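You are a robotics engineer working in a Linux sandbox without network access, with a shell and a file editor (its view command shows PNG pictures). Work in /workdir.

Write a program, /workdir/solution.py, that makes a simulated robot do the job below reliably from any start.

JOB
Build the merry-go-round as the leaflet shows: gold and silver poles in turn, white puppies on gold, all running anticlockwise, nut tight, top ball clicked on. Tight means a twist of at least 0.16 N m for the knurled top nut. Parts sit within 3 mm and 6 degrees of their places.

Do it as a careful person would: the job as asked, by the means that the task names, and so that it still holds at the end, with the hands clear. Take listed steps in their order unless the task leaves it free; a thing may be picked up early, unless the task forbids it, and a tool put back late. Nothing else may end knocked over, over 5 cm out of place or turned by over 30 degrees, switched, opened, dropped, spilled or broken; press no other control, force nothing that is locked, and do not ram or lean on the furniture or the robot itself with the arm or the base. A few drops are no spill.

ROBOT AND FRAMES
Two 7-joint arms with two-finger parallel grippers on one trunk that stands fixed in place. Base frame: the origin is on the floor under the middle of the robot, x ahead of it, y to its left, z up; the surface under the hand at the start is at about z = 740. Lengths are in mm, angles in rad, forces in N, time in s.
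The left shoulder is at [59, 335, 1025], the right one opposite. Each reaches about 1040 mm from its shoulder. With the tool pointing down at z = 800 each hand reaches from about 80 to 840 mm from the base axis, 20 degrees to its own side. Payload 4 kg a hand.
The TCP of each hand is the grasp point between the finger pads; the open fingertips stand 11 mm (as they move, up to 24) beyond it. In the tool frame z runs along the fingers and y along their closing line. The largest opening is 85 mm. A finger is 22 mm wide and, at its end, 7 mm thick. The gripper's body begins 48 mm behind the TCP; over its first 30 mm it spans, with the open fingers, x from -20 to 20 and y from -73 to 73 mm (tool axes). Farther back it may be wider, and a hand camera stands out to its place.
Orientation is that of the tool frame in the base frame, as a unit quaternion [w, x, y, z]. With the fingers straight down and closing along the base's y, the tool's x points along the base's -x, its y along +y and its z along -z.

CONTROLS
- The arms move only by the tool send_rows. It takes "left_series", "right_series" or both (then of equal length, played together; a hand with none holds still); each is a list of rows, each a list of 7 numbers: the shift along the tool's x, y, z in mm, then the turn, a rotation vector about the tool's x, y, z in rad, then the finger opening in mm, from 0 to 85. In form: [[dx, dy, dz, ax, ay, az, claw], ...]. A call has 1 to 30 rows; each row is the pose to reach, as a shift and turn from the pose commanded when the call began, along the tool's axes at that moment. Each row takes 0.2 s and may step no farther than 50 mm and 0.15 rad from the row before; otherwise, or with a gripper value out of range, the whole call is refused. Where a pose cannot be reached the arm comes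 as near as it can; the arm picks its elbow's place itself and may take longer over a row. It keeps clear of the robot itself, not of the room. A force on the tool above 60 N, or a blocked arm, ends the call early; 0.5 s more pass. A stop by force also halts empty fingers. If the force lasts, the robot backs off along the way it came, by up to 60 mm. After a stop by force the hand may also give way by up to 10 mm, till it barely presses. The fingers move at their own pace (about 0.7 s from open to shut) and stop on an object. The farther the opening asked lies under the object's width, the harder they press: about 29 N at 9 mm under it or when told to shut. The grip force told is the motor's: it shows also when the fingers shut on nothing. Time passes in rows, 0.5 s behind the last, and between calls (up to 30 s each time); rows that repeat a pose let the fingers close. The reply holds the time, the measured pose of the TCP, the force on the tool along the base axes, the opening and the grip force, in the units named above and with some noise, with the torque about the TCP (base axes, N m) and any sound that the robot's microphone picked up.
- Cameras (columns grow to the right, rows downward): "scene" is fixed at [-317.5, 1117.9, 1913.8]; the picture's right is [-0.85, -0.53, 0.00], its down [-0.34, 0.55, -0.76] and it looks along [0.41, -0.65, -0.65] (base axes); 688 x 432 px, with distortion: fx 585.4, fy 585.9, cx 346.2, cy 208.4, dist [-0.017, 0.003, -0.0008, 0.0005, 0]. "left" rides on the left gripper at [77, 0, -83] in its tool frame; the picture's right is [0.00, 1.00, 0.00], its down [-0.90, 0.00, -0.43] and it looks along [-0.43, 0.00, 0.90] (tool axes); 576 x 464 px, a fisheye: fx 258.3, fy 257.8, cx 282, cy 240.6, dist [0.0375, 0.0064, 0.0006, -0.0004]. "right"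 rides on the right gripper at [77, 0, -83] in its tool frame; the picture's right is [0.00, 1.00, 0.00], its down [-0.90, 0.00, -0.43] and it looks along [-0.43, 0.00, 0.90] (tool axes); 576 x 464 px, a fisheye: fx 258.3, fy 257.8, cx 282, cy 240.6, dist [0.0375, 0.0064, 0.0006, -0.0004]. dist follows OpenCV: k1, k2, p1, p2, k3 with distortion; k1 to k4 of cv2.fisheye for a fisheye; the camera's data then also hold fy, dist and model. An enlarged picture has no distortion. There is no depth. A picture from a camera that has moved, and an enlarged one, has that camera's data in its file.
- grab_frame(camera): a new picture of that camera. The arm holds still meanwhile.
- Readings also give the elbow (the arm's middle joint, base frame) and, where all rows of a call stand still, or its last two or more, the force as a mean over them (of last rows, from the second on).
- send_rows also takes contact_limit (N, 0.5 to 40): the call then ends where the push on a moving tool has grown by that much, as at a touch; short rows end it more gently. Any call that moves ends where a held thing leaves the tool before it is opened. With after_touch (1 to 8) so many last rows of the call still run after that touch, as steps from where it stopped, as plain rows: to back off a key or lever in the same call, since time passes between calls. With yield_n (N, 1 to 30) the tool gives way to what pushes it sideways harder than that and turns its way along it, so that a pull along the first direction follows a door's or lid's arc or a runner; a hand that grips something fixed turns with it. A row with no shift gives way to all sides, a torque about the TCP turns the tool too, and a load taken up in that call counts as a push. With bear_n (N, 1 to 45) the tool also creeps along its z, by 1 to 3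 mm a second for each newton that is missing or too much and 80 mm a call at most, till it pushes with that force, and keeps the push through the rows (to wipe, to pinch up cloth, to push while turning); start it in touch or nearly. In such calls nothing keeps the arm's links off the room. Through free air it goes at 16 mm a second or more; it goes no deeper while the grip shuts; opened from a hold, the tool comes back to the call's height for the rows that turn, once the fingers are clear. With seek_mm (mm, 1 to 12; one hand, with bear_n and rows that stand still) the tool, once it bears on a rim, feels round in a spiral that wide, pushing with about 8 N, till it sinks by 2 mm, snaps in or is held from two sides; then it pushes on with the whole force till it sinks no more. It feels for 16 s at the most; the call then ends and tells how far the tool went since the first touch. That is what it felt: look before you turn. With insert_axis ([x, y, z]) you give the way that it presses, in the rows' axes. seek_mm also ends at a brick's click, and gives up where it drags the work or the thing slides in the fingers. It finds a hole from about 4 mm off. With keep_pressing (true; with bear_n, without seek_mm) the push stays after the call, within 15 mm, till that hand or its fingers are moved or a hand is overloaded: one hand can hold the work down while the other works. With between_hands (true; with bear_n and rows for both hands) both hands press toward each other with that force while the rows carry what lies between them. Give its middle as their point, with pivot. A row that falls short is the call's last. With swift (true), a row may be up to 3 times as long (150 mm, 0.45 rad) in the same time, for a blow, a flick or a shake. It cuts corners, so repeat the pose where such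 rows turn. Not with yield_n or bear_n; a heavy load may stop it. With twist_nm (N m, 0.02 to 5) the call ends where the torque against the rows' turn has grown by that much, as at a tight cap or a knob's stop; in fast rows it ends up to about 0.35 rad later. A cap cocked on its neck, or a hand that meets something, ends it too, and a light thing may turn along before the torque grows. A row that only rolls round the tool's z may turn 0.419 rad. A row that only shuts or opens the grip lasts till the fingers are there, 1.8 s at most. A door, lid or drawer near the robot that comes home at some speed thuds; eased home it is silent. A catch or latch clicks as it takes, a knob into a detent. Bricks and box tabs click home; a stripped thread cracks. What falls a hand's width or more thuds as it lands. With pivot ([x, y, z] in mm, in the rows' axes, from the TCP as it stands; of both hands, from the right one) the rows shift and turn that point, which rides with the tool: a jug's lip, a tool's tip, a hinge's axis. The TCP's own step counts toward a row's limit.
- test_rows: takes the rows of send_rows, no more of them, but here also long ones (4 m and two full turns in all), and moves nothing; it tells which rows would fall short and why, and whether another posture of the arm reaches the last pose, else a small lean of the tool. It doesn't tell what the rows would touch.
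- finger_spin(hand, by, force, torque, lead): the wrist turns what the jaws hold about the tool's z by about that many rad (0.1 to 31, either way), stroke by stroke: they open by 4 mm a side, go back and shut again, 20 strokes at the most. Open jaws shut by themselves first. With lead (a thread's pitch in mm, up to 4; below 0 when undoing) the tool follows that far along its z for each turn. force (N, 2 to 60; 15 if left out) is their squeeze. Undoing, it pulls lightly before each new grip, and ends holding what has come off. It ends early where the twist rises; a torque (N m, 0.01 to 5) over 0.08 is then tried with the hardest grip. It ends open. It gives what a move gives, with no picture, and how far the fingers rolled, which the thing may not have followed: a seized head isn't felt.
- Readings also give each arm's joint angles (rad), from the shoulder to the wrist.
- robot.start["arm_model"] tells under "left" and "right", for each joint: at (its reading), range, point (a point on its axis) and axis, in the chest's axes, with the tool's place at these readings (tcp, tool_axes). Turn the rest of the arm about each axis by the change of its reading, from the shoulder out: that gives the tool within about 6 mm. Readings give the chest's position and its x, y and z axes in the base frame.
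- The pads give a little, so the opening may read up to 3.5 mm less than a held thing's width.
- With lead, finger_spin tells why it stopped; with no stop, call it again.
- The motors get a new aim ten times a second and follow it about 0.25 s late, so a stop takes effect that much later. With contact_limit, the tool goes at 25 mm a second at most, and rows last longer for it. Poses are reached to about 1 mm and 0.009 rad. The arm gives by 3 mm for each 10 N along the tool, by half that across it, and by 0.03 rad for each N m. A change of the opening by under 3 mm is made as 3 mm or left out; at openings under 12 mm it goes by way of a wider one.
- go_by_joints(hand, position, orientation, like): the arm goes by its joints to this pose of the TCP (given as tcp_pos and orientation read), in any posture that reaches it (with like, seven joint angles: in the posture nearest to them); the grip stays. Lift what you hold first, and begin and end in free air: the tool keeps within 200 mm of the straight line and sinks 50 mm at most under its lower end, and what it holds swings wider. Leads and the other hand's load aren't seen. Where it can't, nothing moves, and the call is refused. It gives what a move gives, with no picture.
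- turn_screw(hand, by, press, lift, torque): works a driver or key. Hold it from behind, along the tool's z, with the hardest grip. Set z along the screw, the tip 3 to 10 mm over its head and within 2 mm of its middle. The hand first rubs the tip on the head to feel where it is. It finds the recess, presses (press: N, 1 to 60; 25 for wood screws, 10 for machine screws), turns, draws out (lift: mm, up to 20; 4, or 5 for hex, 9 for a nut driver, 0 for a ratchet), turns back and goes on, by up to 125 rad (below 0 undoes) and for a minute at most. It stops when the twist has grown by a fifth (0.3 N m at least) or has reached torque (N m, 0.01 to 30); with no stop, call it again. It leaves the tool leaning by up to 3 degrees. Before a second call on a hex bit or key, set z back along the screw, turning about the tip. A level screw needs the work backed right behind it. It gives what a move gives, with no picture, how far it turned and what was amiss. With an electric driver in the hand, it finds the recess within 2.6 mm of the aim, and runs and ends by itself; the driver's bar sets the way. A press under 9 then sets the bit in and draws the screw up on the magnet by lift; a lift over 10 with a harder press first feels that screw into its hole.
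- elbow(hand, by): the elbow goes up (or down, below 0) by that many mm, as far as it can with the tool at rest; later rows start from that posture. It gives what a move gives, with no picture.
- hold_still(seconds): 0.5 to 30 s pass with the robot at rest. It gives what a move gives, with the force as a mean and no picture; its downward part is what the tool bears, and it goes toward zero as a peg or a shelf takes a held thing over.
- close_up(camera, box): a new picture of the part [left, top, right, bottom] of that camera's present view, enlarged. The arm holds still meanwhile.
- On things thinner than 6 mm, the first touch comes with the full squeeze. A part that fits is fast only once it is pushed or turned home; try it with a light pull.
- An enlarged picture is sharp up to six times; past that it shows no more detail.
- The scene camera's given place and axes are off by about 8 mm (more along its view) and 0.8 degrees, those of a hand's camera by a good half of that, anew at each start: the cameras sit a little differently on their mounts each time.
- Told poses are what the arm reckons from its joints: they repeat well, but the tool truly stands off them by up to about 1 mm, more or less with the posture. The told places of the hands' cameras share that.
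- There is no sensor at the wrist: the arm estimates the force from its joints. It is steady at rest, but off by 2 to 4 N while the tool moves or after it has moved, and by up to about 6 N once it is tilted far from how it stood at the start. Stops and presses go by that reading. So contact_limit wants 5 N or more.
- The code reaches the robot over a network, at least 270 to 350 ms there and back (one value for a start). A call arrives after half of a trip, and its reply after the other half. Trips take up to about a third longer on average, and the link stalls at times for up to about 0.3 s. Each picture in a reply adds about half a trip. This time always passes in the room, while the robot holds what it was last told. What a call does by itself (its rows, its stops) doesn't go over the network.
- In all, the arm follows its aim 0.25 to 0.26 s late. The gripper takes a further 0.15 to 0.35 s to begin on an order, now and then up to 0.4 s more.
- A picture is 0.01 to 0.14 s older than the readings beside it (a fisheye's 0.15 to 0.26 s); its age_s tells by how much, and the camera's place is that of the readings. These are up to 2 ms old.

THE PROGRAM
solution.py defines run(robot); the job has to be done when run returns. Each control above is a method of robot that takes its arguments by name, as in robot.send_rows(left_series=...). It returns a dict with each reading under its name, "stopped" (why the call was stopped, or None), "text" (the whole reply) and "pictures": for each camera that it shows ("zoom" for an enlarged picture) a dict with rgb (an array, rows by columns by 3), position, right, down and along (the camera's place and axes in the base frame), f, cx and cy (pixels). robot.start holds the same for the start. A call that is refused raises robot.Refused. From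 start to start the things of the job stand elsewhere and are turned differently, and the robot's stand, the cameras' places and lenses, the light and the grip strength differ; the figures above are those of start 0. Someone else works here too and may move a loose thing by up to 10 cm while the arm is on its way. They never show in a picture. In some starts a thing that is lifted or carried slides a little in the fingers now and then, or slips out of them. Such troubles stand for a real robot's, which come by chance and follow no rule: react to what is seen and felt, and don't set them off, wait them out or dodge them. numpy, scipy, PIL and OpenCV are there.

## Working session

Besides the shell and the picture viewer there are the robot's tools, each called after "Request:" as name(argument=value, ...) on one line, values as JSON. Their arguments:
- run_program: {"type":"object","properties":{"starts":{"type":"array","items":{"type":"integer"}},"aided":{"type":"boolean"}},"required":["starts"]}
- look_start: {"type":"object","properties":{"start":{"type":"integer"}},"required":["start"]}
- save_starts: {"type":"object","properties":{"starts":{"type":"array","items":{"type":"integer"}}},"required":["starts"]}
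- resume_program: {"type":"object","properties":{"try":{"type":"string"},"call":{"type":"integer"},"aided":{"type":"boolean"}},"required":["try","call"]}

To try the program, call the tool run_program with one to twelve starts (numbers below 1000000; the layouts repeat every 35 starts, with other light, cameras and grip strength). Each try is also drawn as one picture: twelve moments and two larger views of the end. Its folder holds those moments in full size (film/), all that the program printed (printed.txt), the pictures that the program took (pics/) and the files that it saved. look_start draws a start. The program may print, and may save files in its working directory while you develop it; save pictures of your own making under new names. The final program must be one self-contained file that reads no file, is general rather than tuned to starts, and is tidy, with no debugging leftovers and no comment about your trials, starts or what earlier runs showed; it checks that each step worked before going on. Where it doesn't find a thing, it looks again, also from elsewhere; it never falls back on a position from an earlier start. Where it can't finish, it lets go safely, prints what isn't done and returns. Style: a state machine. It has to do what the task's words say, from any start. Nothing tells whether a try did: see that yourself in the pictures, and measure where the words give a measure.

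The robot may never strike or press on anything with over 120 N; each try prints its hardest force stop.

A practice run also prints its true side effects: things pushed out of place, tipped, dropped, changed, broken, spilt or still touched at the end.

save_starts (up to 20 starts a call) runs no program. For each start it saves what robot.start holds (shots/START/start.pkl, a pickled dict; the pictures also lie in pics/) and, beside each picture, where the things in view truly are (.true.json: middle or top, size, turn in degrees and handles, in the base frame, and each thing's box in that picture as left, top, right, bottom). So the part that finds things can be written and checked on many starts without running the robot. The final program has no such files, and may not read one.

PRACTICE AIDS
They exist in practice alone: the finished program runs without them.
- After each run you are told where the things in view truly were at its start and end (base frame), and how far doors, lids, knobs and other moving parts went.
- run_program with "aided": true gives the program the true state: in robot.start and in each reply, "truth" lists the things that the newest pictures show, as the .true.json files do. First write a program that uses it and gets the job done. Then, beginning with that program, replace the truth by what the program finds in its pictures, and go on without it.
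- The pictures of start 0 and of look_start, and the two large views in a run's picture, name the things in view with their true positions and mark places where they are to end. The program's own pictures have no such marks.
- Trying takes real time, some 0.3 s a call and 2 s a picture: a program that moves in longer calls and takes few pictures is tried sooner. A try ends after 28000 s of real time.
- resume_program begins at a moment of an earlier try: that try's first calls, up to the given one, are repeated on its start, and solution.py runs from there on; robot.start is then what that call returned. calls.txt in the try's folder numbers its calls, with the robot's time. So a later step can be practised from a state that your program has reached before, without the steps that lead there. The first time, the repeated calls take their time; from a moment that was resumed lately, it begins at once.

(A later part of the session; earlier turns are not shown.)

```bash
cd /workdir/dev; cat src/55_find.py src/60_plan.py
```

```text
# ---------------------------------------------------------------- finding

def grid(pace):
    return np.meshgrid(np.arange(100, 1000, pace), np.arange(-700, 700, pace), indexing='ij')


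def best_views(views, point, count):
    """The views that look down on the point most steeply."""
    usable = [view for view in views if view.sees(point[None], [])[0]]
    return sorted(usable, key=lambda view: np.linalg.norm((view.eye - point)[:2]))[:count]


def mosaic(views, points, colour, solids):
    """How much of a colour the views agree to see at these points, apart from that of known things."""
    votes, looks = np.zeros(points.shape[:-1]), np.full(points.shape[:-1], 0.02)
    for view in views:
        heed = view.frames(points) * unit(view.eye - points)[..., 2] ** 8
        votes += heed * view.sample(view.unexplained(colour, solids), points)
        looks += heed
    return votes / looks


def table_outline(views):
    """The corners of the rectangle that the green mat fills."""
    x, y = grid(8)
    green = mosaic(views, np.stack([x, y, np.full(x.shape, TABLE)], -1), GREEN, []) > 0.6
    green = cv2.morphologyEx(green.astype(np.uint8), cv2.MORPH_OPEN, np.ones((3, 3))) > 0
    return cv2.boxPoints(cv2.minAreaRect(np.float32(np.c_[x[green], y[green]])))


def blobs(views, kind, scene, but, level):
    """Places on the table where the kind's colour stands out in a patch of about its size, the clearest first."""
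    size = np.sort(kind.shape.half)[1]
    pace = np.clip(size / 4, 3, 12)
    x, y = grid(pace)
    floor = scene.floor(np.stack([x, y, np.full(x.shape, TABLE)], -1), but) if level is None else np.full(x.shape, level)
    points = np.stack([x, y, floor + min(kind.shape.middle[2] + kind.shape.half[2], 25)], -1)
    seen = mosaic(views, points, kind.colour, scene.solids(but))
    patch = cv2.GaussianBlur(seen, (0, 0), 0.5 * size / pace) - 0.8 * cv2.GaussianBlur(seen, (0, 0), 1.3 * size / pace)
    peaks = (patch == cv2.dilate(patch, np.ones((5, 5)))) & (patch > 0.03)
    peaks = [(height, place) for height, place in zip(patch[peaks], points[peaks])
             if scene.inside_table(place) > 0 and (size > 50 or scene.within_reach(place))]
    peaks.sort(key=lambda peak: -peak[0])
    return [place for height, place in peaks[:8 if size < 50 else 3] if height > 0.25 * peaks[0][0]]


def standing(shape, R):
    """The pose with this attitude in which the shape's lowest point is at height zero."""
    return pose(-(shape.skin[:, 0] @ R[2]).min() * Z, R)


def resting(shape, rests, place, floors):
    """The poses in which a thing may rest on one of these floors with its middle over the place."""
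    return [shifted(rest, [*(place - carry(rest, shape.middle))[:2], floor]) for rest in rests for floor in floors]


def sightings(views, thing, scene, but, level=None):
    """Poses in which the thing may lie, on this level if it is known, the likeliest first with their likeness."""
    shape, solids = thing.shape, scene.solids(but)
    size = np.sort(shape.half)[1]
    pace, found = np.clip(size / 8, 2, 8), []
    for place in blobs(views, thing.kind, scene, but, level):
        near = best_views(views, place, 3 if size < 50 else 5)
        for floor in (scene.floors(place, 20, but) if level is None else [level]) if near else ():
            start = scan(near, shape, resting(shape, thing.kind.usual_rests, place, [floor]), max(0.7 * size, 12), pace, solids)[1]
            T, quality = fit(near, shape, start, [5, 5, 3, 0.005, 0.005, 0.1], solids, 1.5 * pace)
            T = raised(T, start[2, 3])
            borne = level is not None or np.abs(scene.floors(carry(T, shape.middle), 6, but) - floor).min() < 7
            if borne and (size > 50 or scene.clearance(carry(T, shape.skin[:, 0]), np.zeros(len(shape.skin)), but) > -7):
                found.append((scan(near, shape, [T], 2, 2, solids)[0] * (0.5 + 0.5 * quality), T))
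    return sorted(found, key=lambda sighting: -sighting[0])


def presence(views, thing, scene):
    """How much the views look as if the thing were where it is thought to be."""
    if thing.T is None:
        return 0.0
    near = best_views(views, thing.middle, 3)
    return scan(near, thing.shape, [thing.T], 2, 2, scene.solids(scene.riders(thing)))[0] if near else 1.0


def find(views, things, scene, level=None):
    """Puts things where pictures from high above show them, the clearest first; a pose known so far is favoured."""
    but, options = [rider for thing in things for rider in scene.riders(thing)], []
    taken = {twin: twin.middle[:2] for twin in scene.things
             if twin not in but and twin.T is not None and any(twin.kind is thing.kind for thing in things)}
    for thing in things:
        poses = [(1.5 * presence(views, thing, scene) + 0.08, thing.T)] if thing.T is not None else []
        for likeness, T in poses + [sighting for sighting in sightings(views, thing, scene, but, level) if sighting[0] > 0.04]:
            place = carry(T, thing.shape.middle)[:2]
            options.append((likeness * 0.4 ** sum(np.linalg.norm(place - miss[:2]) < 15 for miss in thing.misses), thing, T, place))
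    for _, thing, T, place in sorted(options, key=lambda option: -option[0]):
        if thing not in taken and all(np.linalg.norm(place - other) > 18 for other in taken.values()):
            taken[thing] = place
            if thing.T is None or not np.allclose(T, thing.T):
                thing.put(T)


def about(T, point, R):
    """The pose T, turned by R about a point of its own frame."""
    centre = carry(T, point)
    return pose(centre - R @ centre, R) @ T


def best_of(fits):
    return max(fits, key=lambda found: found.quality)


def with_neck(views, T, solids):
    """The fit of the top ball whose globe is about where T has it; its neck is sought where red shows beside that."""
    ways = [z * Z + np.sqrt(1 - z * z) * flat(2.4 * k) for k, z in enumerate(steps(-1, 1, 0.005))]
    starts = [about(T, GLOBE, least_turn(T[:3, 2], way)) for way in ways]
    necks, merit = np.array([carry(start, NECK.skin[::3, 0]) for start in starts]), 0
    for view in views:
        beside = np.linalg.norm(np.cross(carry(T, GLOBE) - view.eye, unit(necks - view.eye)), axis=-1) > 14
        merit += (beside * view.sample(view.unexplained(RED, solids) + view.colours[RED] - 1, necks)).sum(1)
    return best_of(fit(views, BALL.shape, starts[k], [1, 1, 1, 0.2, 0.2, 0.2], solids, 3, pivot=GLOBE) for k in np.argsort(-merit)[:3])


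def propped(views, thing, floors, solids):
    """Likely poses of a thing that leans on others: the best of all attitudes are varied to find better ones."""
    shape, dice = thing.shape, np.random.default_rng(len(thing.misses))

    def ranked(starts, reach, pace):
        return sorted((scan(views, shape, [T], reach, pace, solids) for T in starts), key=lambda found: -found[0])[:14]

    attitudes = Rotation.random(700 // len(floors), dice).as_matrix()
    best = ranked(resting(shape, [standing(shape, R) for R in attitudes], thing.middle, floors), 18, 3)
    for spread in (0.2, 0.13, 0.08):
        varied = [shifted(about(T, shape.middle, turn(dice.normal(size=3), spread)), 20 * spread * dice.normal(0.3) * Z)
                  for _, T in best for _ in range(9)]
        best = ranked([T for _, T in best] + varied, 6, 2)
    return [T for _, T in best[:7]]


def measured(views, thing, scene):
    """The pose of a loose thing from close views; it is first sought as it lay, then at rest near there, then in any pose."""
    shape, solids = thing.shape, scene.solids(scene.riders(thing))

    def rated(T, lean, reach):
        T, quality = fit(views, shape, T, [3, 3, 3, lean, lean, 0.1], solids, reach)
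        return Fit(T, quality * float(ramp(scan(views, shape, [T], 1, 1, solids)[0], 0.05, 0.2)))

    def settled(start):
        free = rated(rated(start, 0.001, 3).T, 0.15, 2.5)
        if thing.kind is BALL:
            return rated(with_neck(views, free.T, solids).T, 0.15, 1.5)
        slope = angle_between(free.T[:3, 2], Z)
        rest = min((angle_between(rest[:3, 2], Z) for rest in thing.kind.rests), key=lambda angle: abs(angle - slope))
        if abs(rest - slope) > 0.12 or thing.kind in (GOLD_POLE, SILVER_POLE):
            return free
        level = rated(about(free.T, shape.middle, turn(unit(np.cross(Z, free.T[:3, 2])), rest - slope)), 0.001, 1.5)
        return level if level.quality > free.quality - 0.05 else free

    best = settled(thing.T)
    if best.quality < SURE:
        turns = [about(thing.T, shape.middle, turn(Z, angle)) for angle in (0, 0.12, -0.12, np.pi)]
        best = best_of([best] + [settled(scan(views, shape, starts, 6, 1, solids)[1]) for starts in (turns[:1], turns[1:])])
    if best.quality < GOOD + 0.05:
        starts = resting(shape, thing.kind.rests, thing.middle, scene.floors(thing.middle, 12, [thing]))
        starts += [about(shifted(starts[0], 8 * Z), shape.middle, turn(flat(angle), lean))
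                   for angle in np.arange(8) * np.pi / 4 for lean in (0.2, 0.45)]
        ranked = sorted((scan(views, shape, [T], 16, 2, solids) for T in starts), key=lambda found: -found[0])
        best = best_of([best] + [settled(T) for _, T in ranked[:5]])
    if best.quality < GOOD and thing.misses:
        starts = propped(views, thing, scene.floors(thing.middle, 25, [thing]), solids)
        best = best_of([best] + [rated(rated(fit(views, shape, T, [4, 4, 4, 0.2, 0.2, 0.2], solids, 4).T, 0.15, 2.5).T, 0.15, 1.5) for T in starts])
    return best


def located(views, shape, starts, reach, doubt, solids, **options):
    """The pose of a part of the merry-go-round, which lies near one of the starts, most likely the first."""
    return best_of(fit(views, shape, T, doubt, solids, 3, **options)
                   for T in (starts[0], scan(views, shape, starts, reach, 1, solids)[1]))


def leanings(upright):
    """Poses that a pole may have within the play of its socket, the upright one first."""
    return [upright] + [about(upright, 5 * Z, turn(upright[:3, :3] @ [a, b, 0], 0.03))
                        for a, b in itertools.product(range(-2, 3), repeat=2) if a or b]


def in_fingers(view, shape, grip, pivot, solids):
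    """The pose of a held part, which may have slid down and swung between the pads; the ball may also have rolled."""
    closing, expected = view.tool[:3, 1], view.tool @ grip
    level = unit(np.cross(closing, Z))
    axes = np.column_stack([level, closing, np.cross(level, closing)])

    def settled(sag, swing, roll, loose):
        start = about(shifted(expected, -sag * Z), pivot, turn(closing, swing) @ turn(level, roll))
        T, quality = fit([view], shape, start, [0.4, 0.8, 0.6 * loose, 0.01 + abs(roll) / 4, 0.015 * loose, 0.01], solids, 1 + loose / 2, axes, pivot)
        return Fit(T, quality - 0.03 * (loose > 1) - 0.3 * np.hypot(swing, roll))

    best = settled(0, 0, 0, 1)
    swings = (0,) if best.quality > GOOD else (0, 0.07, -0.07, 0.16, -0.16)
    rolls = (0, 0.2, -0.2) if shape is BALL.shape else (0,)
    for sags in np.arange(0, 25, 2.5).reshape(2, -1):
        best = best_of([best] + [settled(*slip, 3) for slip in itertools.product(sags, swings, rolls)])
        if best.quality > GOOD + 0.05 and np.linalg.norm(carry(best.T, pivot) - carry(expected, pivot)) < 6:
            break
    return best
# ---------------------------------------------------------------- planning

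HOVER, WAITING = 11.0, np.array([300, 460, 1085.0])
Pick = namedtuple('Pick', 'hand style flip grip tool opening cost')


def upward(T, height):
    """Poses from T up to this height over it, closer together at first."""
    return [shifted(T, Z * h) for h in (0, 5, 12, 22, 36, 60, 100, 150) if h < height] + [shifted(T, Z * height)]


@functools.cache
def guarded(opening):
    """The surface points of the fingers and of the rest of the hand, with the distance that each is to keep."""
    points = gripper(opening).skin[:, 0]
    behind = fingertip(opening) - points[:, 2]
    margins = np.interp(behind, [0, 4, 12, 30, 120], [-0.7, 1, 1, 2, 6])
    return [(points[part], margins[part]) for part in (behind < 40, behind >= 40)]


def crowding(scene, opening, poses, but=(), slack=0.0):
    """A cost that grows as the gripper comes nearer to things along these poses; infinite if too near."""
    rooms = []
    for T in poses:
        rooms.append([scene.clearance(carry(T, points), margins, but) for points, margins in guarded(round(opening))])
        if min(rooms[-1]) < -slack:
            return np.inf
    fingers, body = np.transpose(rooms)
    return 2.5 * np.exp(-fingers[1:].min(initial=30) / 2) + 2 * np.exp(-body.min() / 5)


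def approach_height(thing):
    return 2 * min(thing.shape.radius, 25) + 5


def pick_cost(scene, thing, style, tool):
    """The best opening for taking the thing with the tool at this pose, and what its narrowness costs."""
    if not np.isfinite(crowding(scene, style.width, [tool], [thing])):
        return np.inf, None
    for extra, cost in ((14, 0), (10, 0.3), (6, 1.0)):
        cost += crowding(scene, style.width + extra, upward(tool, approach_height(thing)))
        if np.isfinite(cost):
            return cost, style.width + extra
    return np.inf, None


def place_cost(scene, thing, width, seat, tool, entry, slack):
    """The best opening for letting go with the tool at this pose, and what narrowness and a blocked view cost."""
    path = upward(tool, entry + HOVER)
    down = crowding(scene, width, path, [thing], slack)
    sight = np.linspace(carry(path[-1], LENS[:3, 3]), carry(seat, thing.shape.middle) + Z * (entry + HOVER), 24)
    blind = 4.0 * (scene.clearance(sight, np.zeros(len(sight)), [thing]) < 7)
    for extra, cost in ((10, 0), (6, 0.5)) if np.isfinite(down) else ():
        cost += blind + max(down, crowding(scene, width + extra, path, [thing], slack))
        if np.isfinite(cost):
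            return cost, width + extra
    return np.inf, None


def strain(hand, tool, height):
    """How hard it is for the arm to come down to this pose; it keeps out of the place where the other one waits."""
    apart = np.linalg.norm((carry(tool, -300 * Z) - WAITING * [1, -hand.arm.side, 1])[:2]) - 200
    if apart < 0 or tool[2, 2] > 0.05:
        return np.inf
    return hand.arm.posture([shifted(tool, Z * height), tool], hand.angles)[1] + 2 * np.exp(-apart / 25)


def cheapest(options, cost_of):
    """The best of options that each start with a lower bound of their cost; cost_of gives the rest of it."""
    best = (np.inf, None, None)
    for bound, *option in sorted(options, key=lambda option: option[0]):
        if bound >= best[0] - 0.2 or not np.isfinite(bound):
            break
        cost, detail = cost_of(*option)
        if bound + cost < best[0]:
            best = (bound + cost, option, detail)
    return best


Place = namedtuple('Place', 'seat opening cost')


def plan_place(hand, thing, width, grip, seat, entry):
    """The best way for the hand to put a part that it holds so into its seat, or None."""
    options, slack = [], hand.scene.slack + 1.2 * bool(hand.load)
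    for turned in (seat @ spin for spin in thing.kind.seatings):
        tool = turned @ inverse(grip)
        options.append((strain(hand, tool, entry + HOVER + 15), turned, tool))
    cost, option, opening = cheapest(options, lambda *poses: place_cost(hand.scene, thing, width, *poses, entry, slack))
    return Place(option[0], opening, cost) if option else None


def plan_pick(hands, thing, grips, then=lambda *_: 0.0):
    """The best way to take the thing; `then` gives the cost of going on with a hand, style and grip."""
    options = []
    for hand, style, flip, side in itertools.product(hands, grips, thing.kind.flips, thing.kind.sides):
        tool = thing.T @ flip @ side @ inverse(style.grip)
        if tool[2, 2] < -0.45:
            reach = -hand.arm.side * tool[1, 3] / 250
            options.append((style.cost + reach + 3 * abs(tool[2, 1]) + strain(hand, tool, approach_height(thing)), hand, style, flip, side, tool))
    onward = {}

    def cost_of(hand, style, flip, side, tool):
        key = hand, id(style), id(side) if len(thing.kind.seatings) < len(thing.kind.sides) else None
        if key not in onward:
            onward[key] = then(hand, style, style.grip @ inverse(side))
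        if not np.isfinite(onward[key]):
            return np.inf, None
        cost, opening = pick_cost(hand.scene, thing, style, tool)
        return cost + onward[key], opening

    cost, option, opening = cheapest(options, cost_of)
    if not option:
        return None
    hand, style, flip, side, tool = option
    return Pick(hand, style, flip, style.grip @ inverse(side), tool, opening, cost)


def any_grips(scene, thing):
    """Grips for a part in an awkward place or pose; they are tried wherever two of its faces lie opposite."""
    dice, (points, normals), up = np.random.default_rng(0), thing.shape.skin.transpose(1, 0, 2), thing.T[2, :3]
    grips = []
    for k in dice.choice(np.flatnonzero(np.abs(normals @ up) < 0.72), 4000):
        closing, (tilt, across, depth) = normals[k], dice.uniform([-1.05, -10, 2], [1.05, 10, 9])
        approach = turn(closing, tilt) @ unit(closing * (closing @ up) - up)
        from_contact = inverse(pose(points[k], np.column_stack([np.cross(closing, approach), closing, approach])))
        local = carry(from_contact, points)
        x, y, z = local[(np.abs(local[:, 0] + across) < 11) & (local[:, 2] < depth)].T
        width = -y.min()
        if y.max() < 0.6 and 4 < width < 70 and np.hypot(x, z)[y < 0.6 - width].min() < 1.5 + 0.15 * width:
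            point = points[k] - width / 2 * closing
            style = Style(width, point, pose([across, width / 2, fingertip(width) - depth]) @ from_contact,
                          np.linalg.norm(point - points.mean(0)) / 8 + abs(across) / 8 + 5 / depth)
            if np.isfinite(pick_cost(scene, thing, style, thing.T @ inverse(style.grip))[0]):
                grips.append(style)
                if len(grips) == 60:
                    break
    return grips


def ways_out(scene, thing):
    """Level shifts that bring a hemmed-in part more into the open, the best first."""
    points = carry(thing.T, thing.shape.skin[::3, 0])
    bottom = points[:, 2].min() + 2
    body = points[points[:, 2] > bottom]
    walls = np.concatenate([carry(T, shape.skin[:, 0]) for shape, T in scene.solids([thing])])
    walls, ways = KDTree(walls[walls[:, 2] > bottom, :2]), []
    for way in map(flat, np.arange(24) * np.pi / 12):
        rubbing = 0.0
        for length in range(10, 101, 10):
            shift = length * way
            rubbing = max(rubbing, -scene.clearance(body + shift, np.zeros(len(body)), [thing]))
            if scene.inside_table(thing.middle + shift) > 50:
                ways.append((min(walls.query((body + shift)[:, :2])[0].mean(), 45) - 3 * rubbing - 0.05 * length, shift))
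    present = walls.query(body[:, :2])[0].mean()
    return [shift for merit, shift in sorted(ways, key=lambda entry: -entry[0]) if merit > present - 6]


def plan_drag(hands, thing):
    """A hand, a pose in which its shut fingertips press on the part, and a shift that draws the part free; or None."""
    scene, dice, presses = hands[0].scene, np.random.default_rng(len(thing.misses)), []
    points, normals = thing.shape.skin.transpose(1, 0, 2)
    tops = carry(thing.T, points[normals @ thing.T[2, :3] > 0.8])
    tops = tops[tops[:, 2] > np.median(tops[:, 2]) - 2]
    corners = np.array([(x, y, fingertip(0)) for x in (-9.5, 9.5) for y in (-6, 6)])
    for top, (yaw, side, lean) in zip(dice.choice(tops, 900), dice.uniform(0, [2 * np.pi, 2 * np.pi, 1], (900, 3))):
        R = turn(flat(side), lean) @ tool_axes(yaw)
        tool = pose(top - min(corners @ R.T, key=lambda corner: corner[2]), R)
        if len(presses) < 80 and np.isfinite(crowding(scene, 0, upward(tool, 100), [thing])):
            presses += [(strain(hand, tool, 40) + 2 * lean + np.linalg.norm(top - thing.middle) / 12, hand, tool) for hand in hands]
    presses = sorted((press for press in presses if np.isfinite(press[0])), key=lambda press: press[0])
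    for shift, (_, hand, tool) in itertools.product(ways_out(scene, thing)[:60], presses):
        path = [shifted(tool, share * shift) for share in np.linspace(0.1, 1, 10)]
        if np.isfinite(crowding(scene, 0, path + upward(path[-1], 100), [thing]) + hand.arm.posture([tool, path[-1]])[1]):
            return hand, tool, shift
    return None


def viewpoint(point, R, distance, sideways, downward):
    """The tool pose at which the camera sees the point in a given part of its picture."""
    sight = R @ LENS[:3, :3] @ unit([np.tan(sideways), np.tan(downward), 1])
    return pose(point - distance * sight - R @ LENS[:3, 3], R)


def plan_views(hand, shape, T, focus, radius, R, but):
    """Two tool poses with this orientation that show the shape round the focus from well apart, or None."""
    scene, point, nearest = hand.scene, carry(T, focus), max(155, 3 * radius)
    solids, options = scene.solids(but), []
    for scale, sideways, downward in itertools.product((1, 1.3, 1.7), (-0.5, 0, 0.5), (-0.6, -0.3, 0, 0.2)):
        tool = viewpoint(point, R, scale * nearest, sideways, downward)
        eye = carry(tool, LENS[:3, 3])
        if unit(eye - point)[2] < 0.3 or hand.arm.posture([tool])[1] > 2.5 or hand.room(tool) < 27:
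            continue
        edges = carry(T, shape.contour(carry(inverse(T), eye), 60, lambda p: np.linalg.norm(p - focus, axis=1) < radius)[0])
        seen = np.ones(len(edges), bool)
        for body, place in hand.bodies(tool) + solids:
            seen[seen] = ~body.hides(carry(inverse(place), edges[seen]), carry(inverse(place), eye))
        if len(edges) and seen.mean() > 0.4:
            options.append((seen.mean() ** 2 / scale, eye - point, tool))
    pairs = [(a[0] * b[0] * np.sin(min(angle_between(a[1], b[1]), 0.95)) ** 2, a[2], b[2])
             for a, b in itertools.combinations(options, 2) if angle_between(a[1], b[1]) > 0.45]
    if not pairs:
        return None
    return sorted(max(pairs, key=lambda pair: pair[0])[1:], key=lambda tool: np.linalg.norm(tool[:3, 3] - hand.T[:3, 3]))
```

```bash
cd /workdir/dev; cat harness.py stub.py build.py ed.py sl.py mont.py
```

```text
"""development wrapper: logs fits and states, saves overlays, checkpoints"""
import sys,time,pickle,os,copy,traceback; sys.path.insert(0,'/workdir/dev')
import numpy as np, cv2
def instrument(P,robot,pictures=True):
    S=dict(n=0,calls=0,t=0,state='',t0=time.time(),truth=None); log=open('log.txt','w'); os.makedirs('fits',exist_ok=True)
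    def say(*a): print(*a,file=log,flush=True)
    P.say=say
    def pr(*a): print(*a); say('  !!',*a)
    P.print=pr
    def watch(th,name):
        tt=S['known'].get('teal turntable'); W=S.setdefault('watch',{})
        if not tt or abs(tt['centre'][2]-786)>3: return
        for t in th:
            if 'pole' in t['name'] and 'holder' not in t['name'] or 'wooden puppy' in t['name']:
                c=np.array(t['centre'][:2])-tt['centre'][:2]
                if abs(np.hypot(*c)-64)<9 and 810<t['centre'][2]<840:
                    a=np.degrees(np.arctan2(c[1],c[0])); ideal=a-((a-tt['yaw']+15)%30-15); e=round(float((t['yaw']-ideal+45)%90-45 if 'pole' in t['name'] else (t['yaw']-ideal)%180-90),1)
                    key=(t['name'].split()[0],round((ideal-tt['yaw'])%360/30)); old=W.get(key)
                    if old is None or abs(old[0]-e)>1.4 or abs(old[1]-t['tilt'])>1.4:
                        if old is not None and S['state'] not in('straighten',): say(f"   TWIST call {S['calls']+S.get('base',0)} {name} {S['state']} {S.get('part')} {key} at {a:.0f}: {old} -> {(e,t['tilt'])}")
                        W[key]=(e,t['tilt'])
    class R:
        Refused=robot.Refused; start=robot.start
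        def __getattr__(s,name):
            f=getattr(robot,name)
            def g(**kw):
                try: r=f(**kw)
                except robot.Refused as e:
                    say('   REFUSED',name,e,{k:np.round(v,3).tolist() if k!='hand' else v for k,v in kw.items() if 'series' not in k},'from',S.get('q',{}).get(kw.get('hand'))); raise
                S['calls']+=1; S['t']=r.get('t',S['t'])
                if 'left_width' in r: S['q']={h:(r[h+'_joint angles'],r[h+'_tcp_pos']) for h in('left','right')}
                if name=='go_by_joints' and np.abs(np.array(r[kw['hand']+'_joint angles'])-kw['like']).max()>0.6: say('   POSTURE',S['calls'],np.round(kw['like'],2).tolist(),r[kw['hand']+'_joint angles'],r['text'][:200].replace('\n',' '))
                if name=='send_rows':
                    for h in('left','right'):
                        if h+'_series' in kw and r[h+'_joint angles'][5]<0: say('   FLIPPED',S['calls'],r[h+'_joint angles'])
                if r.get('truth'):
                    S['truth']=r['truth']; th=r['truth']['things'] if isinstance(r['truth'],dict) else r['truth']; K=S.setdefault('known',{})
                    for t in th: K[t['name']]=t
                    K['poles']=[t for t in th if 'pole' in t['name']]
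                    watch(th,name)
                extra=[k for k in r if 'sound' in k or 'heard' in k]
                if r.get('stopped') or extra or name in('finger_spin',) or (name=='test_rows' and 'short' in r['text']):
                    say(f"   call {S['calls']+S.get('base',0)} {name} stopped={r.get('stopped')}",{k:r[k] for k in extra+['fingers rolled','strokes'] if k in r},r['text'][-300:] if name=='test_rows' else r['text'][:200].replace('\n',' ') if name=='finger_spin' and kw['by']<0 else '',
                        *[f"{h}: F={r[h+'_contact_force']} w={r[h+'_width']} p={r[h+'_tcp_pos']}" for h in('left','right') if h+'_width' in r and (h+'_series' in kw or kw.get('hand')==h)])
                return r
            return g
    def draw(v,shape,T,solids):
        im=v.picture['rgb'][...,::-1].copy(); pts=v.contour(shape,T,solids,260)[0]
        for u in P.pixels(v.picture,v.local(P.carry(T,pts))): cv2.circle(im,tuple(np.round(u*8).astype(int).tolist()),7,(255,0,255),-1,cv2.LINE_AA,3)
        return im
    names={id(k.shape):k.name for k in vars(P).values() if isinstance(k,P.Kind)}; names[id(P.ROD_TIP)]='rod tip'
    def true_off(shape,T):
        th=S['truth'] or []; th=th['things'] if isinstance(th,dict) else th; pts=P.carry(T,shape.skin[:,0]); m=(pts.min(0)+pts.max(0))/2
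        key=names.get(id(shape),'?').split()[-1].replace('spacer','column')
        c=[np.array(t['centre'])-m for t in th if key in t['name']]
        return ' true-%s'%np.round(min(c,key=np.linalg.norm),1) if c else ''
    def report(tag,views,shape,T,r,solids,axes=np.eye(3),piv=None):
        piv=shape.middle if piv is None else piv; S['n']+=1
        say(f"   {tag}#{S['n']} q={r.quality:.2f} at {P.carry(r.T,piv).round(1)} d={((P.carry(r.T,piv)-P.carry(T,piv))@axes).round(1)} rot={np.degrees(P.rotvec(r.T[:3,:3]@T[:3,:3].T)@axes).round(1)} lean={np.degrees(P.angle_between(r.T[:3,2],P.Z)):.1f}"+true_off(shape,r.T))
        if pictures: cv2.imwrite(f"fits/{S['n']:03d}_{S['state']}.jpg",np.hstack([cv2.resize(draw(v,shape,r.T,solids),(576,576)) for v in views]))
        pickle.dump(dict(views=[dict(pic=v.picture,tool=v.tool,lens=v.hand.lens,green=v.hand.green,width=v.hand.width) for v in views],T=T,found=r.T,state=S['state'],part=S.get('part'),tag=tag,shape=names.get(id(shape)),solids=[(names.get(id(a)),b) for a,b in solids],truth=S['truth']),open(f"fits/{S['n']:03d}.pkl",'wb'))
    fit0=P.fit
    def fit(views,shape,T,doubt,solids,*a,**k):
        r=fit0(views,shape,T,doubt,solids,*a,**k)
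        if S['state'] not in('survey','take_stock','calibrate','search') and views[0].picture['f']>300 and not S.get('quiet'):
            report('fit',views,shape,T,r,solids,piv=a[2] if len(a)>2 else k.get('pivot'))
        return r
    P.fit=fit
    def quietly(name,after):
        f0=getattr(P,name)
        def f(*a,**k):
            S['quiet']=S.get('quiet',0)+1
            try: r=f0(*a,**k)
            finally: S['quiet']-=1
            after(r,*a,**k); return r
        setattr(P,name,f)
    quietly("located",lambda r,views,shape,starts,reach,doubt,solids,**k: report('loc',views,shape,starts[0],r,solids,piv=k.get('pivot')))
    quietly('in_fingers',lambda r,view,shape,grip,pivot,solids: report('held',[view],shape,view.tool@grip,r,solids,piv=pivot))
    quietly('measured',lambda r,views,thing,scene: report('meas',views,thing.shape,thing.T,r,scene.solids(scene.riders(thing))))
    cal0=P.calibrate
    def cal(views,shape,T,solids):
        S['cal']=S.get('cal',0)+1
        pickle.dump(dict(views=[dict(pic=v.picture,tool=v.tool,lens=v.hand.lens,green=v.hand.green,width=v.hand.width) for v in views],T=T,shape=names.get(id(shape)),side=views[0].hand.side,solids=[(names.get(id(a)),b) for a,b in solids],truth=S['truth']),open(f"fits/cal{S['cal']}.pkl",'wb'))
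        r=cal0(views,shape,T,solids); e=P.inverse(P.LENS)@views[0].hand.lens
        say('   calibrate',len(views),'q',round(r.quality,2),r.T[:3,3].round(1),e[:3,3].round(2),np.degrees(P.rotvec(e[:3,:3])).round(2))
        if pictures: cv2.imwrite(f"fits/cal{S['cal']}.jpg",np.hstack([cv2.resize(draw(v,shape,r.T,solids),(288,288)) for v in views]))
        return r
    P.calibrate=cal
    def leans(job):
        T=S.get('known',{}); tt=T.get('teal turntable')
        if not tt or not job.turntable.carrier: return
        out=[]
        for t in T.get('poles',[]):
            c=np.array(t['centre'][:2])-tt['centre'][:2]
            if abs(np.linalg.norm(c)-64)<9 and abs(t['centre'][2]-827)<4: out.append((t['name'][0],round(np.degrees(np.arctan2(c[1],c[0]))),t['tilt']))
        if out: say('   truth leans',out,'table',tt['yaw'],tt['tilt'])
    travel0=P.Hand.travel
    def travel(hand,goal,then=()):
        try: return travel0(hand,goal,then)
        except P.Stuck as e:
            if 'slipped' in str(e): raise
            f=f"stuck_{S['calls']+S.get('base',0)}.pkl"; say('   travel stuck',e,f)
            checkpoint(P,S['job'],S,f,dict(side=hand.side,goal=goal,then=then)); raise
    P.Hand.travel=travel
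    on0=P.Job.on_turntable
    def on(job,views,part,*a):
        r=on0(job,views,part,*a)
        if S['state'] in('look_under','review') and part in job.puppies:
            m=P.carry(r.T,part.shape.middle); tt=S.get('known',{}).get('teal turntable'); true=''
            if tt:
                c=m[:2]-tt['centre'][:2]; k=round((np.degrees(np.arctan2(c[1],c[0]))-tt['yaw'])%360/30)
                true=[v for key,v in S.get('watch',{}).items() if key[0] in('white','brown') and (key[1]-k)%12==0]
            say(f"   UNDER {S['state']} {part.kind.name} q={r.quality:.2f} twist={np.degrees(P.wrap(P.heading(r.T[:3,0])-P.heading(part.T[:3,0]))):.1f} astray={np.linalg.norm((m-part.middle)[:2]):.1f} lean={np.degrees(P.angle_between(r.T[:3,2],P.Z)):.1f} true={true}")
        return r
    P.Job.on_turntable=on
    enter0=P.Job.enter
    def enter(job,state):
        S['job']=job; S['state']=state.__name__; S['part']=job.part.kind.name if job.steps else None
        say(f"[{S['calls']+S.get('base',0)} t={S['t']:.0f} real={time.time()-S['t0']:.0f}] {state.__name__} {job.part.kind.name if job.steps else ''}")
        if state.__name__=='next_step' and not job.reworks:
            checkpoint(P,job,S); leans(job)
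        if state.__name__=='search': checkpoint(P,job,S,f"pre_{S['calls']+S.get('base',0)}.pkl")
        if state.__name__=='grasp':
            p=job.pick; say('   pick',p.hand.side,'tilt',round(np.degrees(P.angle_between(p.tool[:3,2],-P.Z))),'yaw',round(np.degrees(P.wrap(P.heading(p.tool[:3,1])-np.pi/2))),'open',p.opening,'cost',round(p.cost,2))
        before=[None if t.T is None else t.middle for t in job.scene.things]
        r=enter0(job,state)
        if state.__name__=='take_stock':
            say('   ',[(t.kind.name,None if t.T is None else t.middle.round().astype(int).tolist()) for t in job.large+job.small])
        if state.__name__=='search':
            say('    moved:',[(t.kind.name,None if b is None else b.round().astype(int).tolist(),None if t.T is None else t.middle.round().astype(int).tolist(),None if t.T is None else round(np.degrees(P.angle_between(t.T[:3,2],P.Z)))) for t,b in zip(job.scene.things,before) if (b is None)!=(t.T is None) or b is not None and not any(o is not None and u.kind is t.kind and np.linalg.norm(o-t.middle)<0.5 for u,o in zip(job.scene.things,before))])
        if state.__name__ in('take_stock','search'):
            pickle.dump(dict(log=[dict(hand=v.hand.side,tag='survey',pic=v.picture,tool=v.tool,opening=round(min(85,v.hand.width))) for v in job.views],truth=S['truth'],green={h.side:h.green for h in job.hands},lens={h.side:h.lens for h in job.hands}),open(f"views_{S['calls']+S.get('base',0)}.pkl",'wb'))
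        return r
    P.Job.enter=enter
    return R(),S
def checkpoint(P,job,S,file=None,extra=None):
    th=job.scene.things
    d=dict(things=[(None if t.carrier is None else th.index(t.carrier),t.offset) for t in th],left=sum(1 for s in job.steps if s.carrier),table=job.scene.table,
           hands=[dict(lens=h.lens,claw=h.claw,green=h.green,fisheye=h.fisheye,arm=h.arm.__dict__) for h in job.hands],model=job.robot.start.get('arm_model'))
    d['v2']=d['v3']=d['v7']=1; d['extra']=extra; d['now']=[dict(T=h.T,angles=h.angles,width=h.width,grip=h.grip,load=None if h.load is None else th.index(h.load)) for h in job.hands]
    d['chest']={k:job.robot.start[k] for k in('chest position','chest axes')}
    pickle.dump(d,open(file or f"ck_{S['calls']+S.get('base',0)}.pkl",'wb'))
def restore(P,robot,file):
    d=pickle.load(open(file,'rb')); st=dict(robot.start)
    if 'left_tcp_pos' not in st: st.update(robot.hold_still(seconds=0.5))
    st['arm_model']=d['model']; st['pictures']={s:h['fisheye'] for s,h in zip(('left','right'),d['hands'])}
    type(robot).start=st; job=P.Job(robot); th=job.scene.things
    for t,(c,o) in zip(th,d['things']): t.carrier=None if c is None else th[c]; t.offset=o
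    job.all_steps=list(job.steps)
    job.steps=job.steps[len(job.steps)-d['left']+('v3' not in d)-('v7' not in d and d['left']>0):]; job.scene.table=d['table']
    for h,e in zip(job.hands,d['hands']): h.lens,h.claw,h.green=e['lens'],e['claw'],e['green']
    job.uncalibrated=[]; job.rounds=1
    return job
def go(robot,resume=None,stop=None,setup=None):
    import prog as P
    R,S=instrument(P,robot)
    if resume:
        job=restore(P,R,resume); state=job.next_step; S['base']=int(resume.split('_')[-1][:-4])
    else: job=P.Job(R); state=job.survey
    if setup: setup(P,job)
    try:
        while state and not (stop and stop(job,state)): state=job.enter(state)
    except Exception: traceback.print_exc(file=sys.stdout)
    print('left',len(job.steps),'t',S['t'],'real',round(time.time()-S['t0']))
    if S.get('watch'): print('true twist|lean:',*[f'{k[0][0]}{k[1]%12}:{v[0]:.0f}|{v[1]}' for k,v in sorted(S['watch'].items(),key=lambda e:e[0][1]%12)],'reworks',job.reworks)
    job.S=S; return job

def offline(file):
    import prog as P
    d=pickle.load(open(file,'rb'))
    class R: start=dict(pickle.load(open('/workdir/shots/0/start.pkl','rb')),**d['chest'])
    job=restore(P,R(),file)
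    for h,e in zip(job.hands,d['now']): h.T,h.angles,h.width,h.grip=e['T'],e['angles'],e['width'],e['grip']; h.load=None if e['load'] is None else job.scene.things[e['load']]
    return job,d['extra']
import sys; sys.path.insert(0,'/workdir/dev')
import harness
def run(robot):
    harness.go(robot)
import glob,sys
def source(only=None):
    return '\n\n'.join(open(f).read().rstrip()+'\n' for f in sorted(glob.glob('/workdir/dev/src/*.py')) if only is None or f.split('/')[-1][:2] in only)
if __name__=='__main__':
    open('/workdir/dev/prog.py','w').write(source())
def edit(f,*pairs):
    s=open('/workdir/dev/src/'+f).read()
    for a,b in pairs:
        assert s.count(a)==1,(f,a,s.count(a))
        s=s.replace(a,b)
    open('/workdir/dev/src/'+f,'w').write(s)
def between(f,start,end,new):
    s=open('/workdir/dev/src/'+f).read(); assert s.count(start)==1,(start,s.count(start)); i=s.index(start); j=s.index(end,i+1) if end else len(s)
    open('/workdir/dev/src/'+f,'w').write(s[:i]+new+s[j:])
"""short log: one line per step"""
import sys,re
for f in sys.argv[1:]:
    print('=====',f); line=''
    for l in open(f+'/log.txt'):
        l=l.rstrip()
        m=re.match(r'\[(\d+) t=(\d+) real=(\d+)\] (\w+) ?(.*)',l)
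        if m:
            if m[4] in('next_step','survey'): print(line); line=f'[{m[1]} {m[2]}s] {m[5]}:'
            elif m[4] in('recover','search','set_down','give_up','screw','click','review','straighten'): line+=f' <{m[4]}@{m[1]}>'
            continue
        m=re.match(r'\s+(\w+)#(\d+) q=([\d.]+) at \[.*?\] d=\[(.*?)\] rot=\[(.*?)\] lean=(\S*)',l)
        if m:
            d=[float(x) for x in m[4].split()]; n=sum(x*x for x in d)**.5
            line+=f' {m[1][0]}{m[2]}:{m[3][1:] if m[3][0]=="0" else "1"}'+(f'/{n:.1f}' if n>0.9 else ''); continue
        m=re.match(r'\s+pick (\w+) tilt (\S+) yaw (\S+) open (\S+)',l)
        if m: line+=f' ({m[1][0].upper()} t{m[2]} y{m[3]})'; continue
        m=re.match(r'\s+call (\d+) (\w+) stopped=(.*)',l)
        if m:
            t=m[3]; k='touch' if 'changed by as much' in t else 'LOST' if 'left the tool' in t else t[:150]
            z=re.search(r'p=\[.*?, .*?, (.*?)\]',t); line+=f' {{{m[1]} {k} z{z[1] if z else ""}}}'; continue
        if 'REFUSED' in l: line+=' REF'; continue
        line+='\n    '+l.strip()[:420]+'\n   '
    print(line)
import cv2,sys,numpy as np
def mont(files,cols,out,scale=1,crop=None):
    ims=[]
    for f in files:
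        im=cv2.imread(f)
        if crop: im=im[crop[1]:crop[3],crop[0]:crop[2]]
        im=cv2.resize(im,None,fx=scale,fy=scale,interpolation=cv2.INTER_CUBIC if scale>1 else cv2.INTER_AREA)
        cv2.putText(im,f.split('/')[1] if 'shots' in f else f.split('/')[-1],(5,18),0,0.6,(0,255,255),2)
        ims.append(im)
    h=max(i.shape[0] for i in ims); w=max(i.shape[1] for i in ims)
    rows=(len(ims)+cols-1)//cols
    M=np.zeros((rows*h,cols*w,3),np.uint8)
    for k,i in enumerate(ims):
        M[k//cols*h:k//cols*h+i.shape[0],k%cols*w:k%cols*w+i.shape[1]]=i
    cv2.imwrite(out,M)
if __name__=='__main__':
    mont(sys.argv[4:],int(sys.argv[2]),sys.argv[1],float(sys.argv[3]))
```

```bash
cd /workdir/dev; cat src/20_parts.py; sed -n 1,60p src/10_geometry.py
```

```text
# ---------------------------------------------------------------- the things

TABLE, TRAY_HEIGHT, BORE, ROD_TOP, POLE_TOP = 740.0, 18.0, 4.45, 214.0, 96.0
UPRIGHT, GLOBE = [np.eye(4)], 19.5 * Z
BALL_APPROACHES = [(0, 0, 7, 0), (25, 0, 6, 0.2), (-25, 0, 6, 0.2), (45, 0, 4.5, 1), (-45, 0, 4.5, 1), (0, 6, 6, 2), (0, -6, 6, 2)]


def spins(count, period=2 * np.pi):
    return [pose(R=turn(Z, angle)) for angle in np.arange(count) * period / count]


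def skews(most, pace):
    """Turns about z to either side by up to so many degrees, the smallest first."""
    return [pose(R=turn(Z, np.radians(angle))) for angle in sorted(np.arange(-most, most + 1, pace), key=abs)]


def lying(height, rise=0.0, headings=spins(12, np.pi)):
    """Rest poses with the part's z axis level, or rising by an angle, and its origin at this height."""
    return [spin @ pose([0, 0, height], turn(Y, np.pi / 2 - rise)) for spin in headings]


Style = namedtuple('Style', 'width point grip cost')


def styles(width, point, across, depth, tilts, cost=0.0, facing=np.eye(3)):
    """Ways to hold a part by a point, the earlier tilts (in degrees) being preferred.

    The point lies `depth` behind the fingertips and `across` off the pads' middle. The fingers close
    along the y axis of `facing`. A style's grip is the part's pose in the tool frame.
    """
    on_pad = [across, 0, fingertip(width) - depth]
    return [Style(width, np.array(point), pose(on_pad, tool_axes(0, np.radians(tilt)).T) @ inverse(pose(point, facing)), cost + 0.15 * rank)
            for rank, tilt in enumerate(tilts)]


def low_styles(width, point, overlap, tilts, cost, facing=np.eye(3), plumb=0):
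    """Grips close over the table: the lowest corner of the pads reaches past the held point only by the overlap.

    `plumb` is the tilt at which the tool points straight down when the part lies on the table.
    """
    leans = np.radians(np.subtract(tilts, plumb))
    return [styles(width, point, overlap * np.sin(lean) - 11 * np.sign(lean), overlap * np.cos(lean), [tilt], cost + 0.15 * rank, facing)[0]
            for rank, (tilt, lean) in enumerate(zip(tilts, leans))]


def fallen_styles(width, point, overlap, cost=3, facing=np.eye(3)):
    """Grips for a part that lies on its side; the slanting ones let it be stood up."""
    tilts = np.array([45, 57, 70, 90, 110, 128])
    return [style for sign in (1, -1) for style in low_styles(width, point, overlap, sign * tilts, cost, facing, sign * 90)]


def puppy_styles(half_turn):
    """A standing puppy is held by its flanks, a lying one from nose to tail or from a foot to what is above it."""
    grips = styles(12, 18.5 * Z, 0, 6.5, (-20, 20, -25, 25, -16, 16, -35, 35, 0), 0, half_turn)
    for overlap, cost in ((4.5, 3), (2, 5)):
        grips += fallen_styles(53.7, [1.65, 0, 29.3], overlap, cost, turn(Z, np.pi / 2) @ half_turn)
        for roll in (np.pi / 2, -np.pi / 2):
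            grips += low_styles(35.6, [18.5, 0, 20.3], overlap, (0, 25, -25), cost, turn(X, roll) @ half_turn)
            grips += low_styles(32.5, [-22, 0, 17.4], overlap, (0, 25, -25), cost + 2, turn(X, roll) @ half_turn)
    return grips


def ball_styles(T):
    """The top ball rests in any pose and is taken from any side: best by its globe alone, else over globe and neck."""
    grips = []
    for spin, (tilt, across, depth, cost) in itertools.product(spins(24), BALL_APPROACHES):
        facing = T[:3, :3].T @ spin[:3, :3]
        grip = styles(25, GLOBE, across, depth, (tilt,), 0, facing)[0].grip
        points = carry(grip, BALL.shape.skin[:, 0])
        span = points[(np.abs(points[:, 0]) < 12) & (points[:, 2] < fingertip(25) + 1), 1]
        width = np.ptp(span)
        grips.append(Style(width, GLOBE, shifted(grip, -(span.min() + width / 2) * Y), cost + 3 * abs(grip[1, 2]) + 4 * (width > 25.5)))
    return grips


class Kind:
    """A kind of thing: its shape, the colour it is sought by, the poses it may rest in and how it is held.

    `sides` are the turns about its axis by which it may be gripped, `seatings` those in which it may
    be built in, and `flips` the turns upside down that leave it the same. A disc seldom stands on its rim.
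    For a thing on which others may come to lie, `deck` gives the height of its top at x and y.
    """

    def __init__(self, name, shape, colour, rests=UPRIGHT, grips=(), sides=spins(24), seatings=spins(24), flips=False, deck=None):
        self.name, self.shape, self.colour, self.rests, self.deck = name, shape, colour, rests, deck
        self.grips, self.sides, self.seatings = grips, sides, seatings
        self.usual_rests = [rest for rest in rests if carry(rest, shape.middle)[2] < 1.2 * shape.middle[2]]
        self.flips = [np.eye(4)] + [pose(2 * shape.middle, turn(Y, np.pi))] * flips


def pole_shape(collar, colour):
    return square([(0, 0), (3, 0), (3, collar - 4), (5.5, collar - 4), (5.5, collar), (3, collar), (3, POLE_TOP - 4),
                   (1.5, POLE_TOP), (0, POLE_TOP)], colour)


def puppy_shape(colour):
    outline = [(-26.2, 1), (-15.2, 2.5), (-9.7, 7), (9.8, 7), (16.3, 2.5), (25.8, 2.5), (17.6, 13), (19.8, 19), (21.8, 24.2),
               (26.3, 25), (28.3, 27), (28.5, 29.5), (27.3, 31.5), (24.8, 32.3), (23.3, 35.5), (20.3, 37.6), (17.3, 38.1),
               (14.3, 37.2), (12, 34.5), (11.3, 31), (11.1, 27), (8.3, 23.2), (3.3, 23.9), (-2.7, 23.9), (-8.7, 23),
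               (-13.2, 21.5), (-16.7, 22.7), (-19.7, 25.5), (-21.3, 29.5), (-21.4, 33), (-23.1, 33.8), (-25.2, 30),
               (-24.7, 25), (-22.2, 20.5), (-19.4, 17.5), (-18.7, 13)]
    hole = square([(3.35, 20), (5, 20), (5, 23.8), (3.35, 23.8)]).only(lambda x, y, z: (np.maximum(abs(x), abs(y)) < 3.5) & (z > 23.5) | (z == 20))
    return prism(outline, 6, colour) + hole


def ball_shape():
    globe = [(round(12.6 * np.cos(a), 3), GLOBE[2] + 12.6 * np.sin(a)) for a in np.linspace(-0.883, np.pi / 2, 14)]
    return lathe([(0, 8), (4.2, 8), (4.2, 0), (8, 0), *globe], RED, 1.5)


def tray_deck(x, y):
    return np.where((abs(x) < BOARD.half[0]) & (abs(y) < BOARD.half[1]), TRAY_HEIGHT, -np.inf)


def round_deck(radii, heights):
    return lambda x, y: np.interp(np.hypot(x, y), radii, heights, right=-np.inf)


def peg(x, y, height=8):
    return tube(0, 3.5, 0, height, spacing=4).at(pose([x, y, TRAY_HEIGHT]))


POLE_HOLDERS = [pose([-62, y, TRAY_HEIGHT]) for y in 95 - 38 * np.arange(6)]
CRADLES = [pose([x, y, TRAY_HEIGHT], turn(Z, -np.pi / 2)) for x in (-120, -68) for y in (-78, 0, 78)]
SOCKETS = [spin @ pose([64, 0, 6]) for spin in spins(6)]
SOCKET = square([(3.35, 0), (7, 0), (7, 14), (5.2, 14), (3.35, 11)], GOLD)
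ROD = lathe([(0, 24), (4, 24), (4, ROD_TOP - 1), (3, ROD_TOP), (0, ROD_TOP)])
ROD_TIP = ROD.only(lambda x, y, z: z > ROD_TOP - 30)
BOARD = block(150, 118, 0, TRAY_HEIGHT, WOOD, 8)
SLANTS = (25, -25, 45, -45)
SKEWS = skews(20, 5)

LEAFLET = Kind('leaflet', prism([(0, 0), (146, 268), (165, 0)], 211, WHITE, 10).only(lambda x, y, z: x < 0.55 * z + 2), WHITE, SKEWS)
POLE_TRAY = Kind('pole tray', BOARD + joined(
    [block(7.5, 7.5, 0, 16, spacing=4).at(T) for T in POLE_HOLDERS] + [peg(-116, y) for y in (89, 32, -14, -56, -95)]
    + [peg(-11, -95), peg(56, 20, 20)]).plain(), WOOD, SKEWS, deck=tray_deck)
PUPPY_TRAY = Kind('puppy tray', BOARD + joined(
    [block(31, 9.5, 0, 5, spacing=4).at(T @ pose([1.3, 0, 0])) for T in CRADLES] + [peg(58, 0, 20)]).plain(), WOOD, SKEWS,
    deck=tray_deck)
BASE = Kind('base', lathe([(0, 6), (92, 6), (92, 15.6), (85, 15.6), (85, 24), (0, 24)], RED, 4) + ROD, RED,
            deck=round_deck([85], [24]))
RING = Kind('bearing ring', tube(BORE, 18, 0, 9, WHITE), WHITE, UPRIGHT + lying(18), flips=True,
            grips=styles(36, 7 * Z, 6, 3, (-35, -39)) + low_styles(36, 5 * Z, 3.3, (0, 20, -20, 45, -45), 1)
            + fallen_styles(36, 4.5 * Z, 5, 6))
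TURNTABLE = Kind('turntable', tube(BORE, 86, 0, 6, TEAL, 4) + tube(BORE, 15, 6, 27, WHITE, 2.5) + joined([SOCKET.at(T) for T in SOCKETS]),
                 TEAL, spins(8, np.pi / 3), styles(30, 17.5 * Z, 4, 6, (-36, -40)) + styles(30, 17 * Z, 0, 8, (0,), 1),
                 deck=round_deck([86], [6]))
DRUM = Kind('drum', tube(BORE, 23, 0, 44, TEAL + STRIPED, 2.5), TEAL + STRIPED, UPRIGHT + lying(23),
            styles(46, 23 * Z, 2, 10, (-38, -44, -50, -57, 75, 90, 45, 0)), flips=True)
SPACER = Kind('spacer', tube(BORE, 11, 0, 33, GOLD), GOLD, UPRIGHT + lying(11),
              styles(22, 20 * Z, 3, 7, (-36, -42)) + styles(22, 17 * Z, 0, 5, (-50, 75, 90, 45, 0), 0.5), flips=True)
POLE_GRIPS = (styles(6, 85 * Z, 0, 11, (0, 15, -15, 28, -28)) + fallen_styles(6, 64 * Z, 2.6)
              + fallen_styles(6, 88 * Z, 2.6, 6) + fallen_styles(6, 6 * Z, 2.6, 8))
GOLD_POLE = Kind('gold pole', pole_shape(46, GOLD), GOLD, spins(4, np.pi / 2) + lying(8, -0.054, spins(48)), POLE_GRIPS, spins(4), spins(4))
SILVER_POLE = Kind('silver pole', pole_shape(27, PLAIN), WHITE, spins(4, np.pi / 2) + lying(6.5, -0.038, spins(48)), POLE_GRIPS, spins(4), spins(4))
PUPPY_RESTS = spins(24) + [spin @ pose(6 * Z, turn(X, roll)) for roll in (np.pi / 2, -np.pi / 2) for spin in spins(24)]
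PUPPY_GRIPS = puppy_styles(np.eye(3)) + puppy_styles(turn(Z, np.pi))
WHITE_PUPPY = Kind('white puppy', puppy_shape(WHITE), WHITE, PUPPY_RESTS, PUPPY_GRIPS, spins(1), spins(1))
BROWN_PUPPY = Kind('brown puppy', puppy_shape(BROWN), BROWN, PUPPY_RESTS, PUPPY_GRIPS, spins(1), spins(1))
CANOPY = Kind('canopy', lathe([(BORE, 9), (84, 9), (84, 0), (88, 0), (88, 12), (14, 31), (14, 47.7), (BORE, 47.7)], GOLD, 3.5)
              .painted(RED + STRIPED, lambda x, y, z: (z > 12) & (np.hypot(x, y) > 14.5)), RED, deck=round_deck([14, 88], [31, 12]),
              grips=styles(28, 40 * Z, 0, 7, (0,)) + styles(28, 41 * Z, 0, 5, (15, -15), 1) + low_styles(28, 41 * Z, 7, SLANTS[:2], 3))
BEAD = Kind('bead', lathe([(BORE, 0), (9, 0), (12, 3.5), (13.2, 8), (12, 12.5), (9, 16), (BORE, 16)], TEAL, 1.5), TEAL,
            UPRIGHT + lying(13.2), low_styles(26.4, 8 * Z, 5.8, (0,), 0) + low_styles(26.4, 8 * Z, 6, SLANTS, 3)
            + fallen_styles(26.4, 8 * Z, 5, 6), flips=True)
NUT = Kind('nut', lathe([(4.3, 0), (7, 0), (7, 4), (13.8, 4), (13.8, 11.4), (13.2, 12), (4.3, 12)], GOLD, 1.5), GOLD, UPRIGHT + lying(13.8),
           low_styles(27.6, 8 * Z, 5, (0,), 0) + low_styles(27.6, 8 * Z, 5.5, SLANTS, 2) + fallen_styles(27.6, 8 * Z, 5, 6))
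BALL = Kind('top ball', ball_shape(), RED, UPRIGHT + lying(8.2, 0.235, spins(18)) + lying(16.2, -0.21, spins(12)), ball_styles, spins(1))
NECK = BALL.shape.only(lambda x, y, z: z < 9.5)
POLE_TIP_GRIPS = styles(6, 90 * Z, 0, 5, (0, 15, -15))
PRESS_ON_BALL = [styles(0, 32 * Z, 0, -5, (0,), 0, spin[:3, :3])[0] for spin in spins(24)]


class Thing:
    """One thing on the table. It may ride on another, its carrier. `misses` are places where it was sought in vain."""

    def __init__(self, kind):
        self.kind, self.shape, self.carrier, self.offset, self.misses = kind, kind.shape, None, None, []

    @property
    def T(self):
        return self.carrier.T @ self.offset if self.carrier else self.offset

    @property
    def middle(self):
        return carry(self.T, self.shape.middle)

    @property
    def grips(self):
        return self.kind.grips(self.T) if callable(self.kind.grips) else self.kind.grips

    @property
    def like_rests(self):
        """The rest poses that have the same side up as the thing has now."""
        nearest = max(rest[2, :3] @ self.T[2, :3] for rest in self.kind.rests)
        return [rest for rest in self.kind.rests if rest[2, :3] @ self.T[2, :3] > nearest - 0.01]

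    def rides_on(self, other):
        return self is other or (self.carrier is not None and self.carrier.rides_on(other))

    def put(self, T, carrier=None):
        self.carrier, self.offset = carrier, inverse(carrier.T) @ T if carrier else T

    def shift_to(self, T):
        self.put(T, self.carrier)

    @contextlib.contextmanager
    def supposed(self, T):
        """Lets the thing be elsewhere while a plan is tried."""
        truth = self.carrier, self.offset
        self.put(T)
        yield
        self.carrier, self.offset = truth
# ---------------------------------------------------------------- geometry

X, Y, Z = np.eye(3)
RED, TEAL, GOLD, WHITE, BROWN, WOOD, GREEN, PLAIN, STRIPED = range(9)


def unit(v):
    v = np.asarray(v, float)
    return v / np.maximum(np.linalg.norm(v, axis=-1, keepdims=True), 1e-9)


def turn(axis, angle):
    return Rotation.from_rotvec(np.asarray(axis, float) * angle).as_matrix()


def rotvec(R):
    return Rotation.from_matrix(R).as_rotvec()


def orthonormal(R):
    return Rotation.from_matrix(R).as_matrix()


def pose(p=(0, 0, 0), R=np.eye(3)):
    T = np.eye(4)
    T[:3, :3], T[:3, 3] = R, p
    return T


def inverse(T):
    return pose(-T[:3, :3].T @ T[:3, 3], T[:3, :3].T)


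def carry(T, points):
    return np.asarray(points, float) @ T[:3, :3].T + T[:3, 3]


def shifted(T, by):
    return pose(T[:3, 3] + by, T[:3, :3])


def angle_between(a, b):
    return float(np.arccos(np.clip(unit(a) @ unit(b), -1, 1)))


def least_turn(a, b):
    """The shortest rotation that takes direction a to direction b."""
    axis = np.cross(a, b)
    if np.linalg.norm(axis) < 1e-9:
        axis = np.cross(a, X if abs(a[0]) < 0.9 else Y)
    return turn(unit(axis), angle_between(a, b))


def heading(v):
    return float(np.arctan2(v[1], v[0]))


def wrap(angle, period=2 * np.pi):
    return (angle + period / 2) % period - period / 2
```

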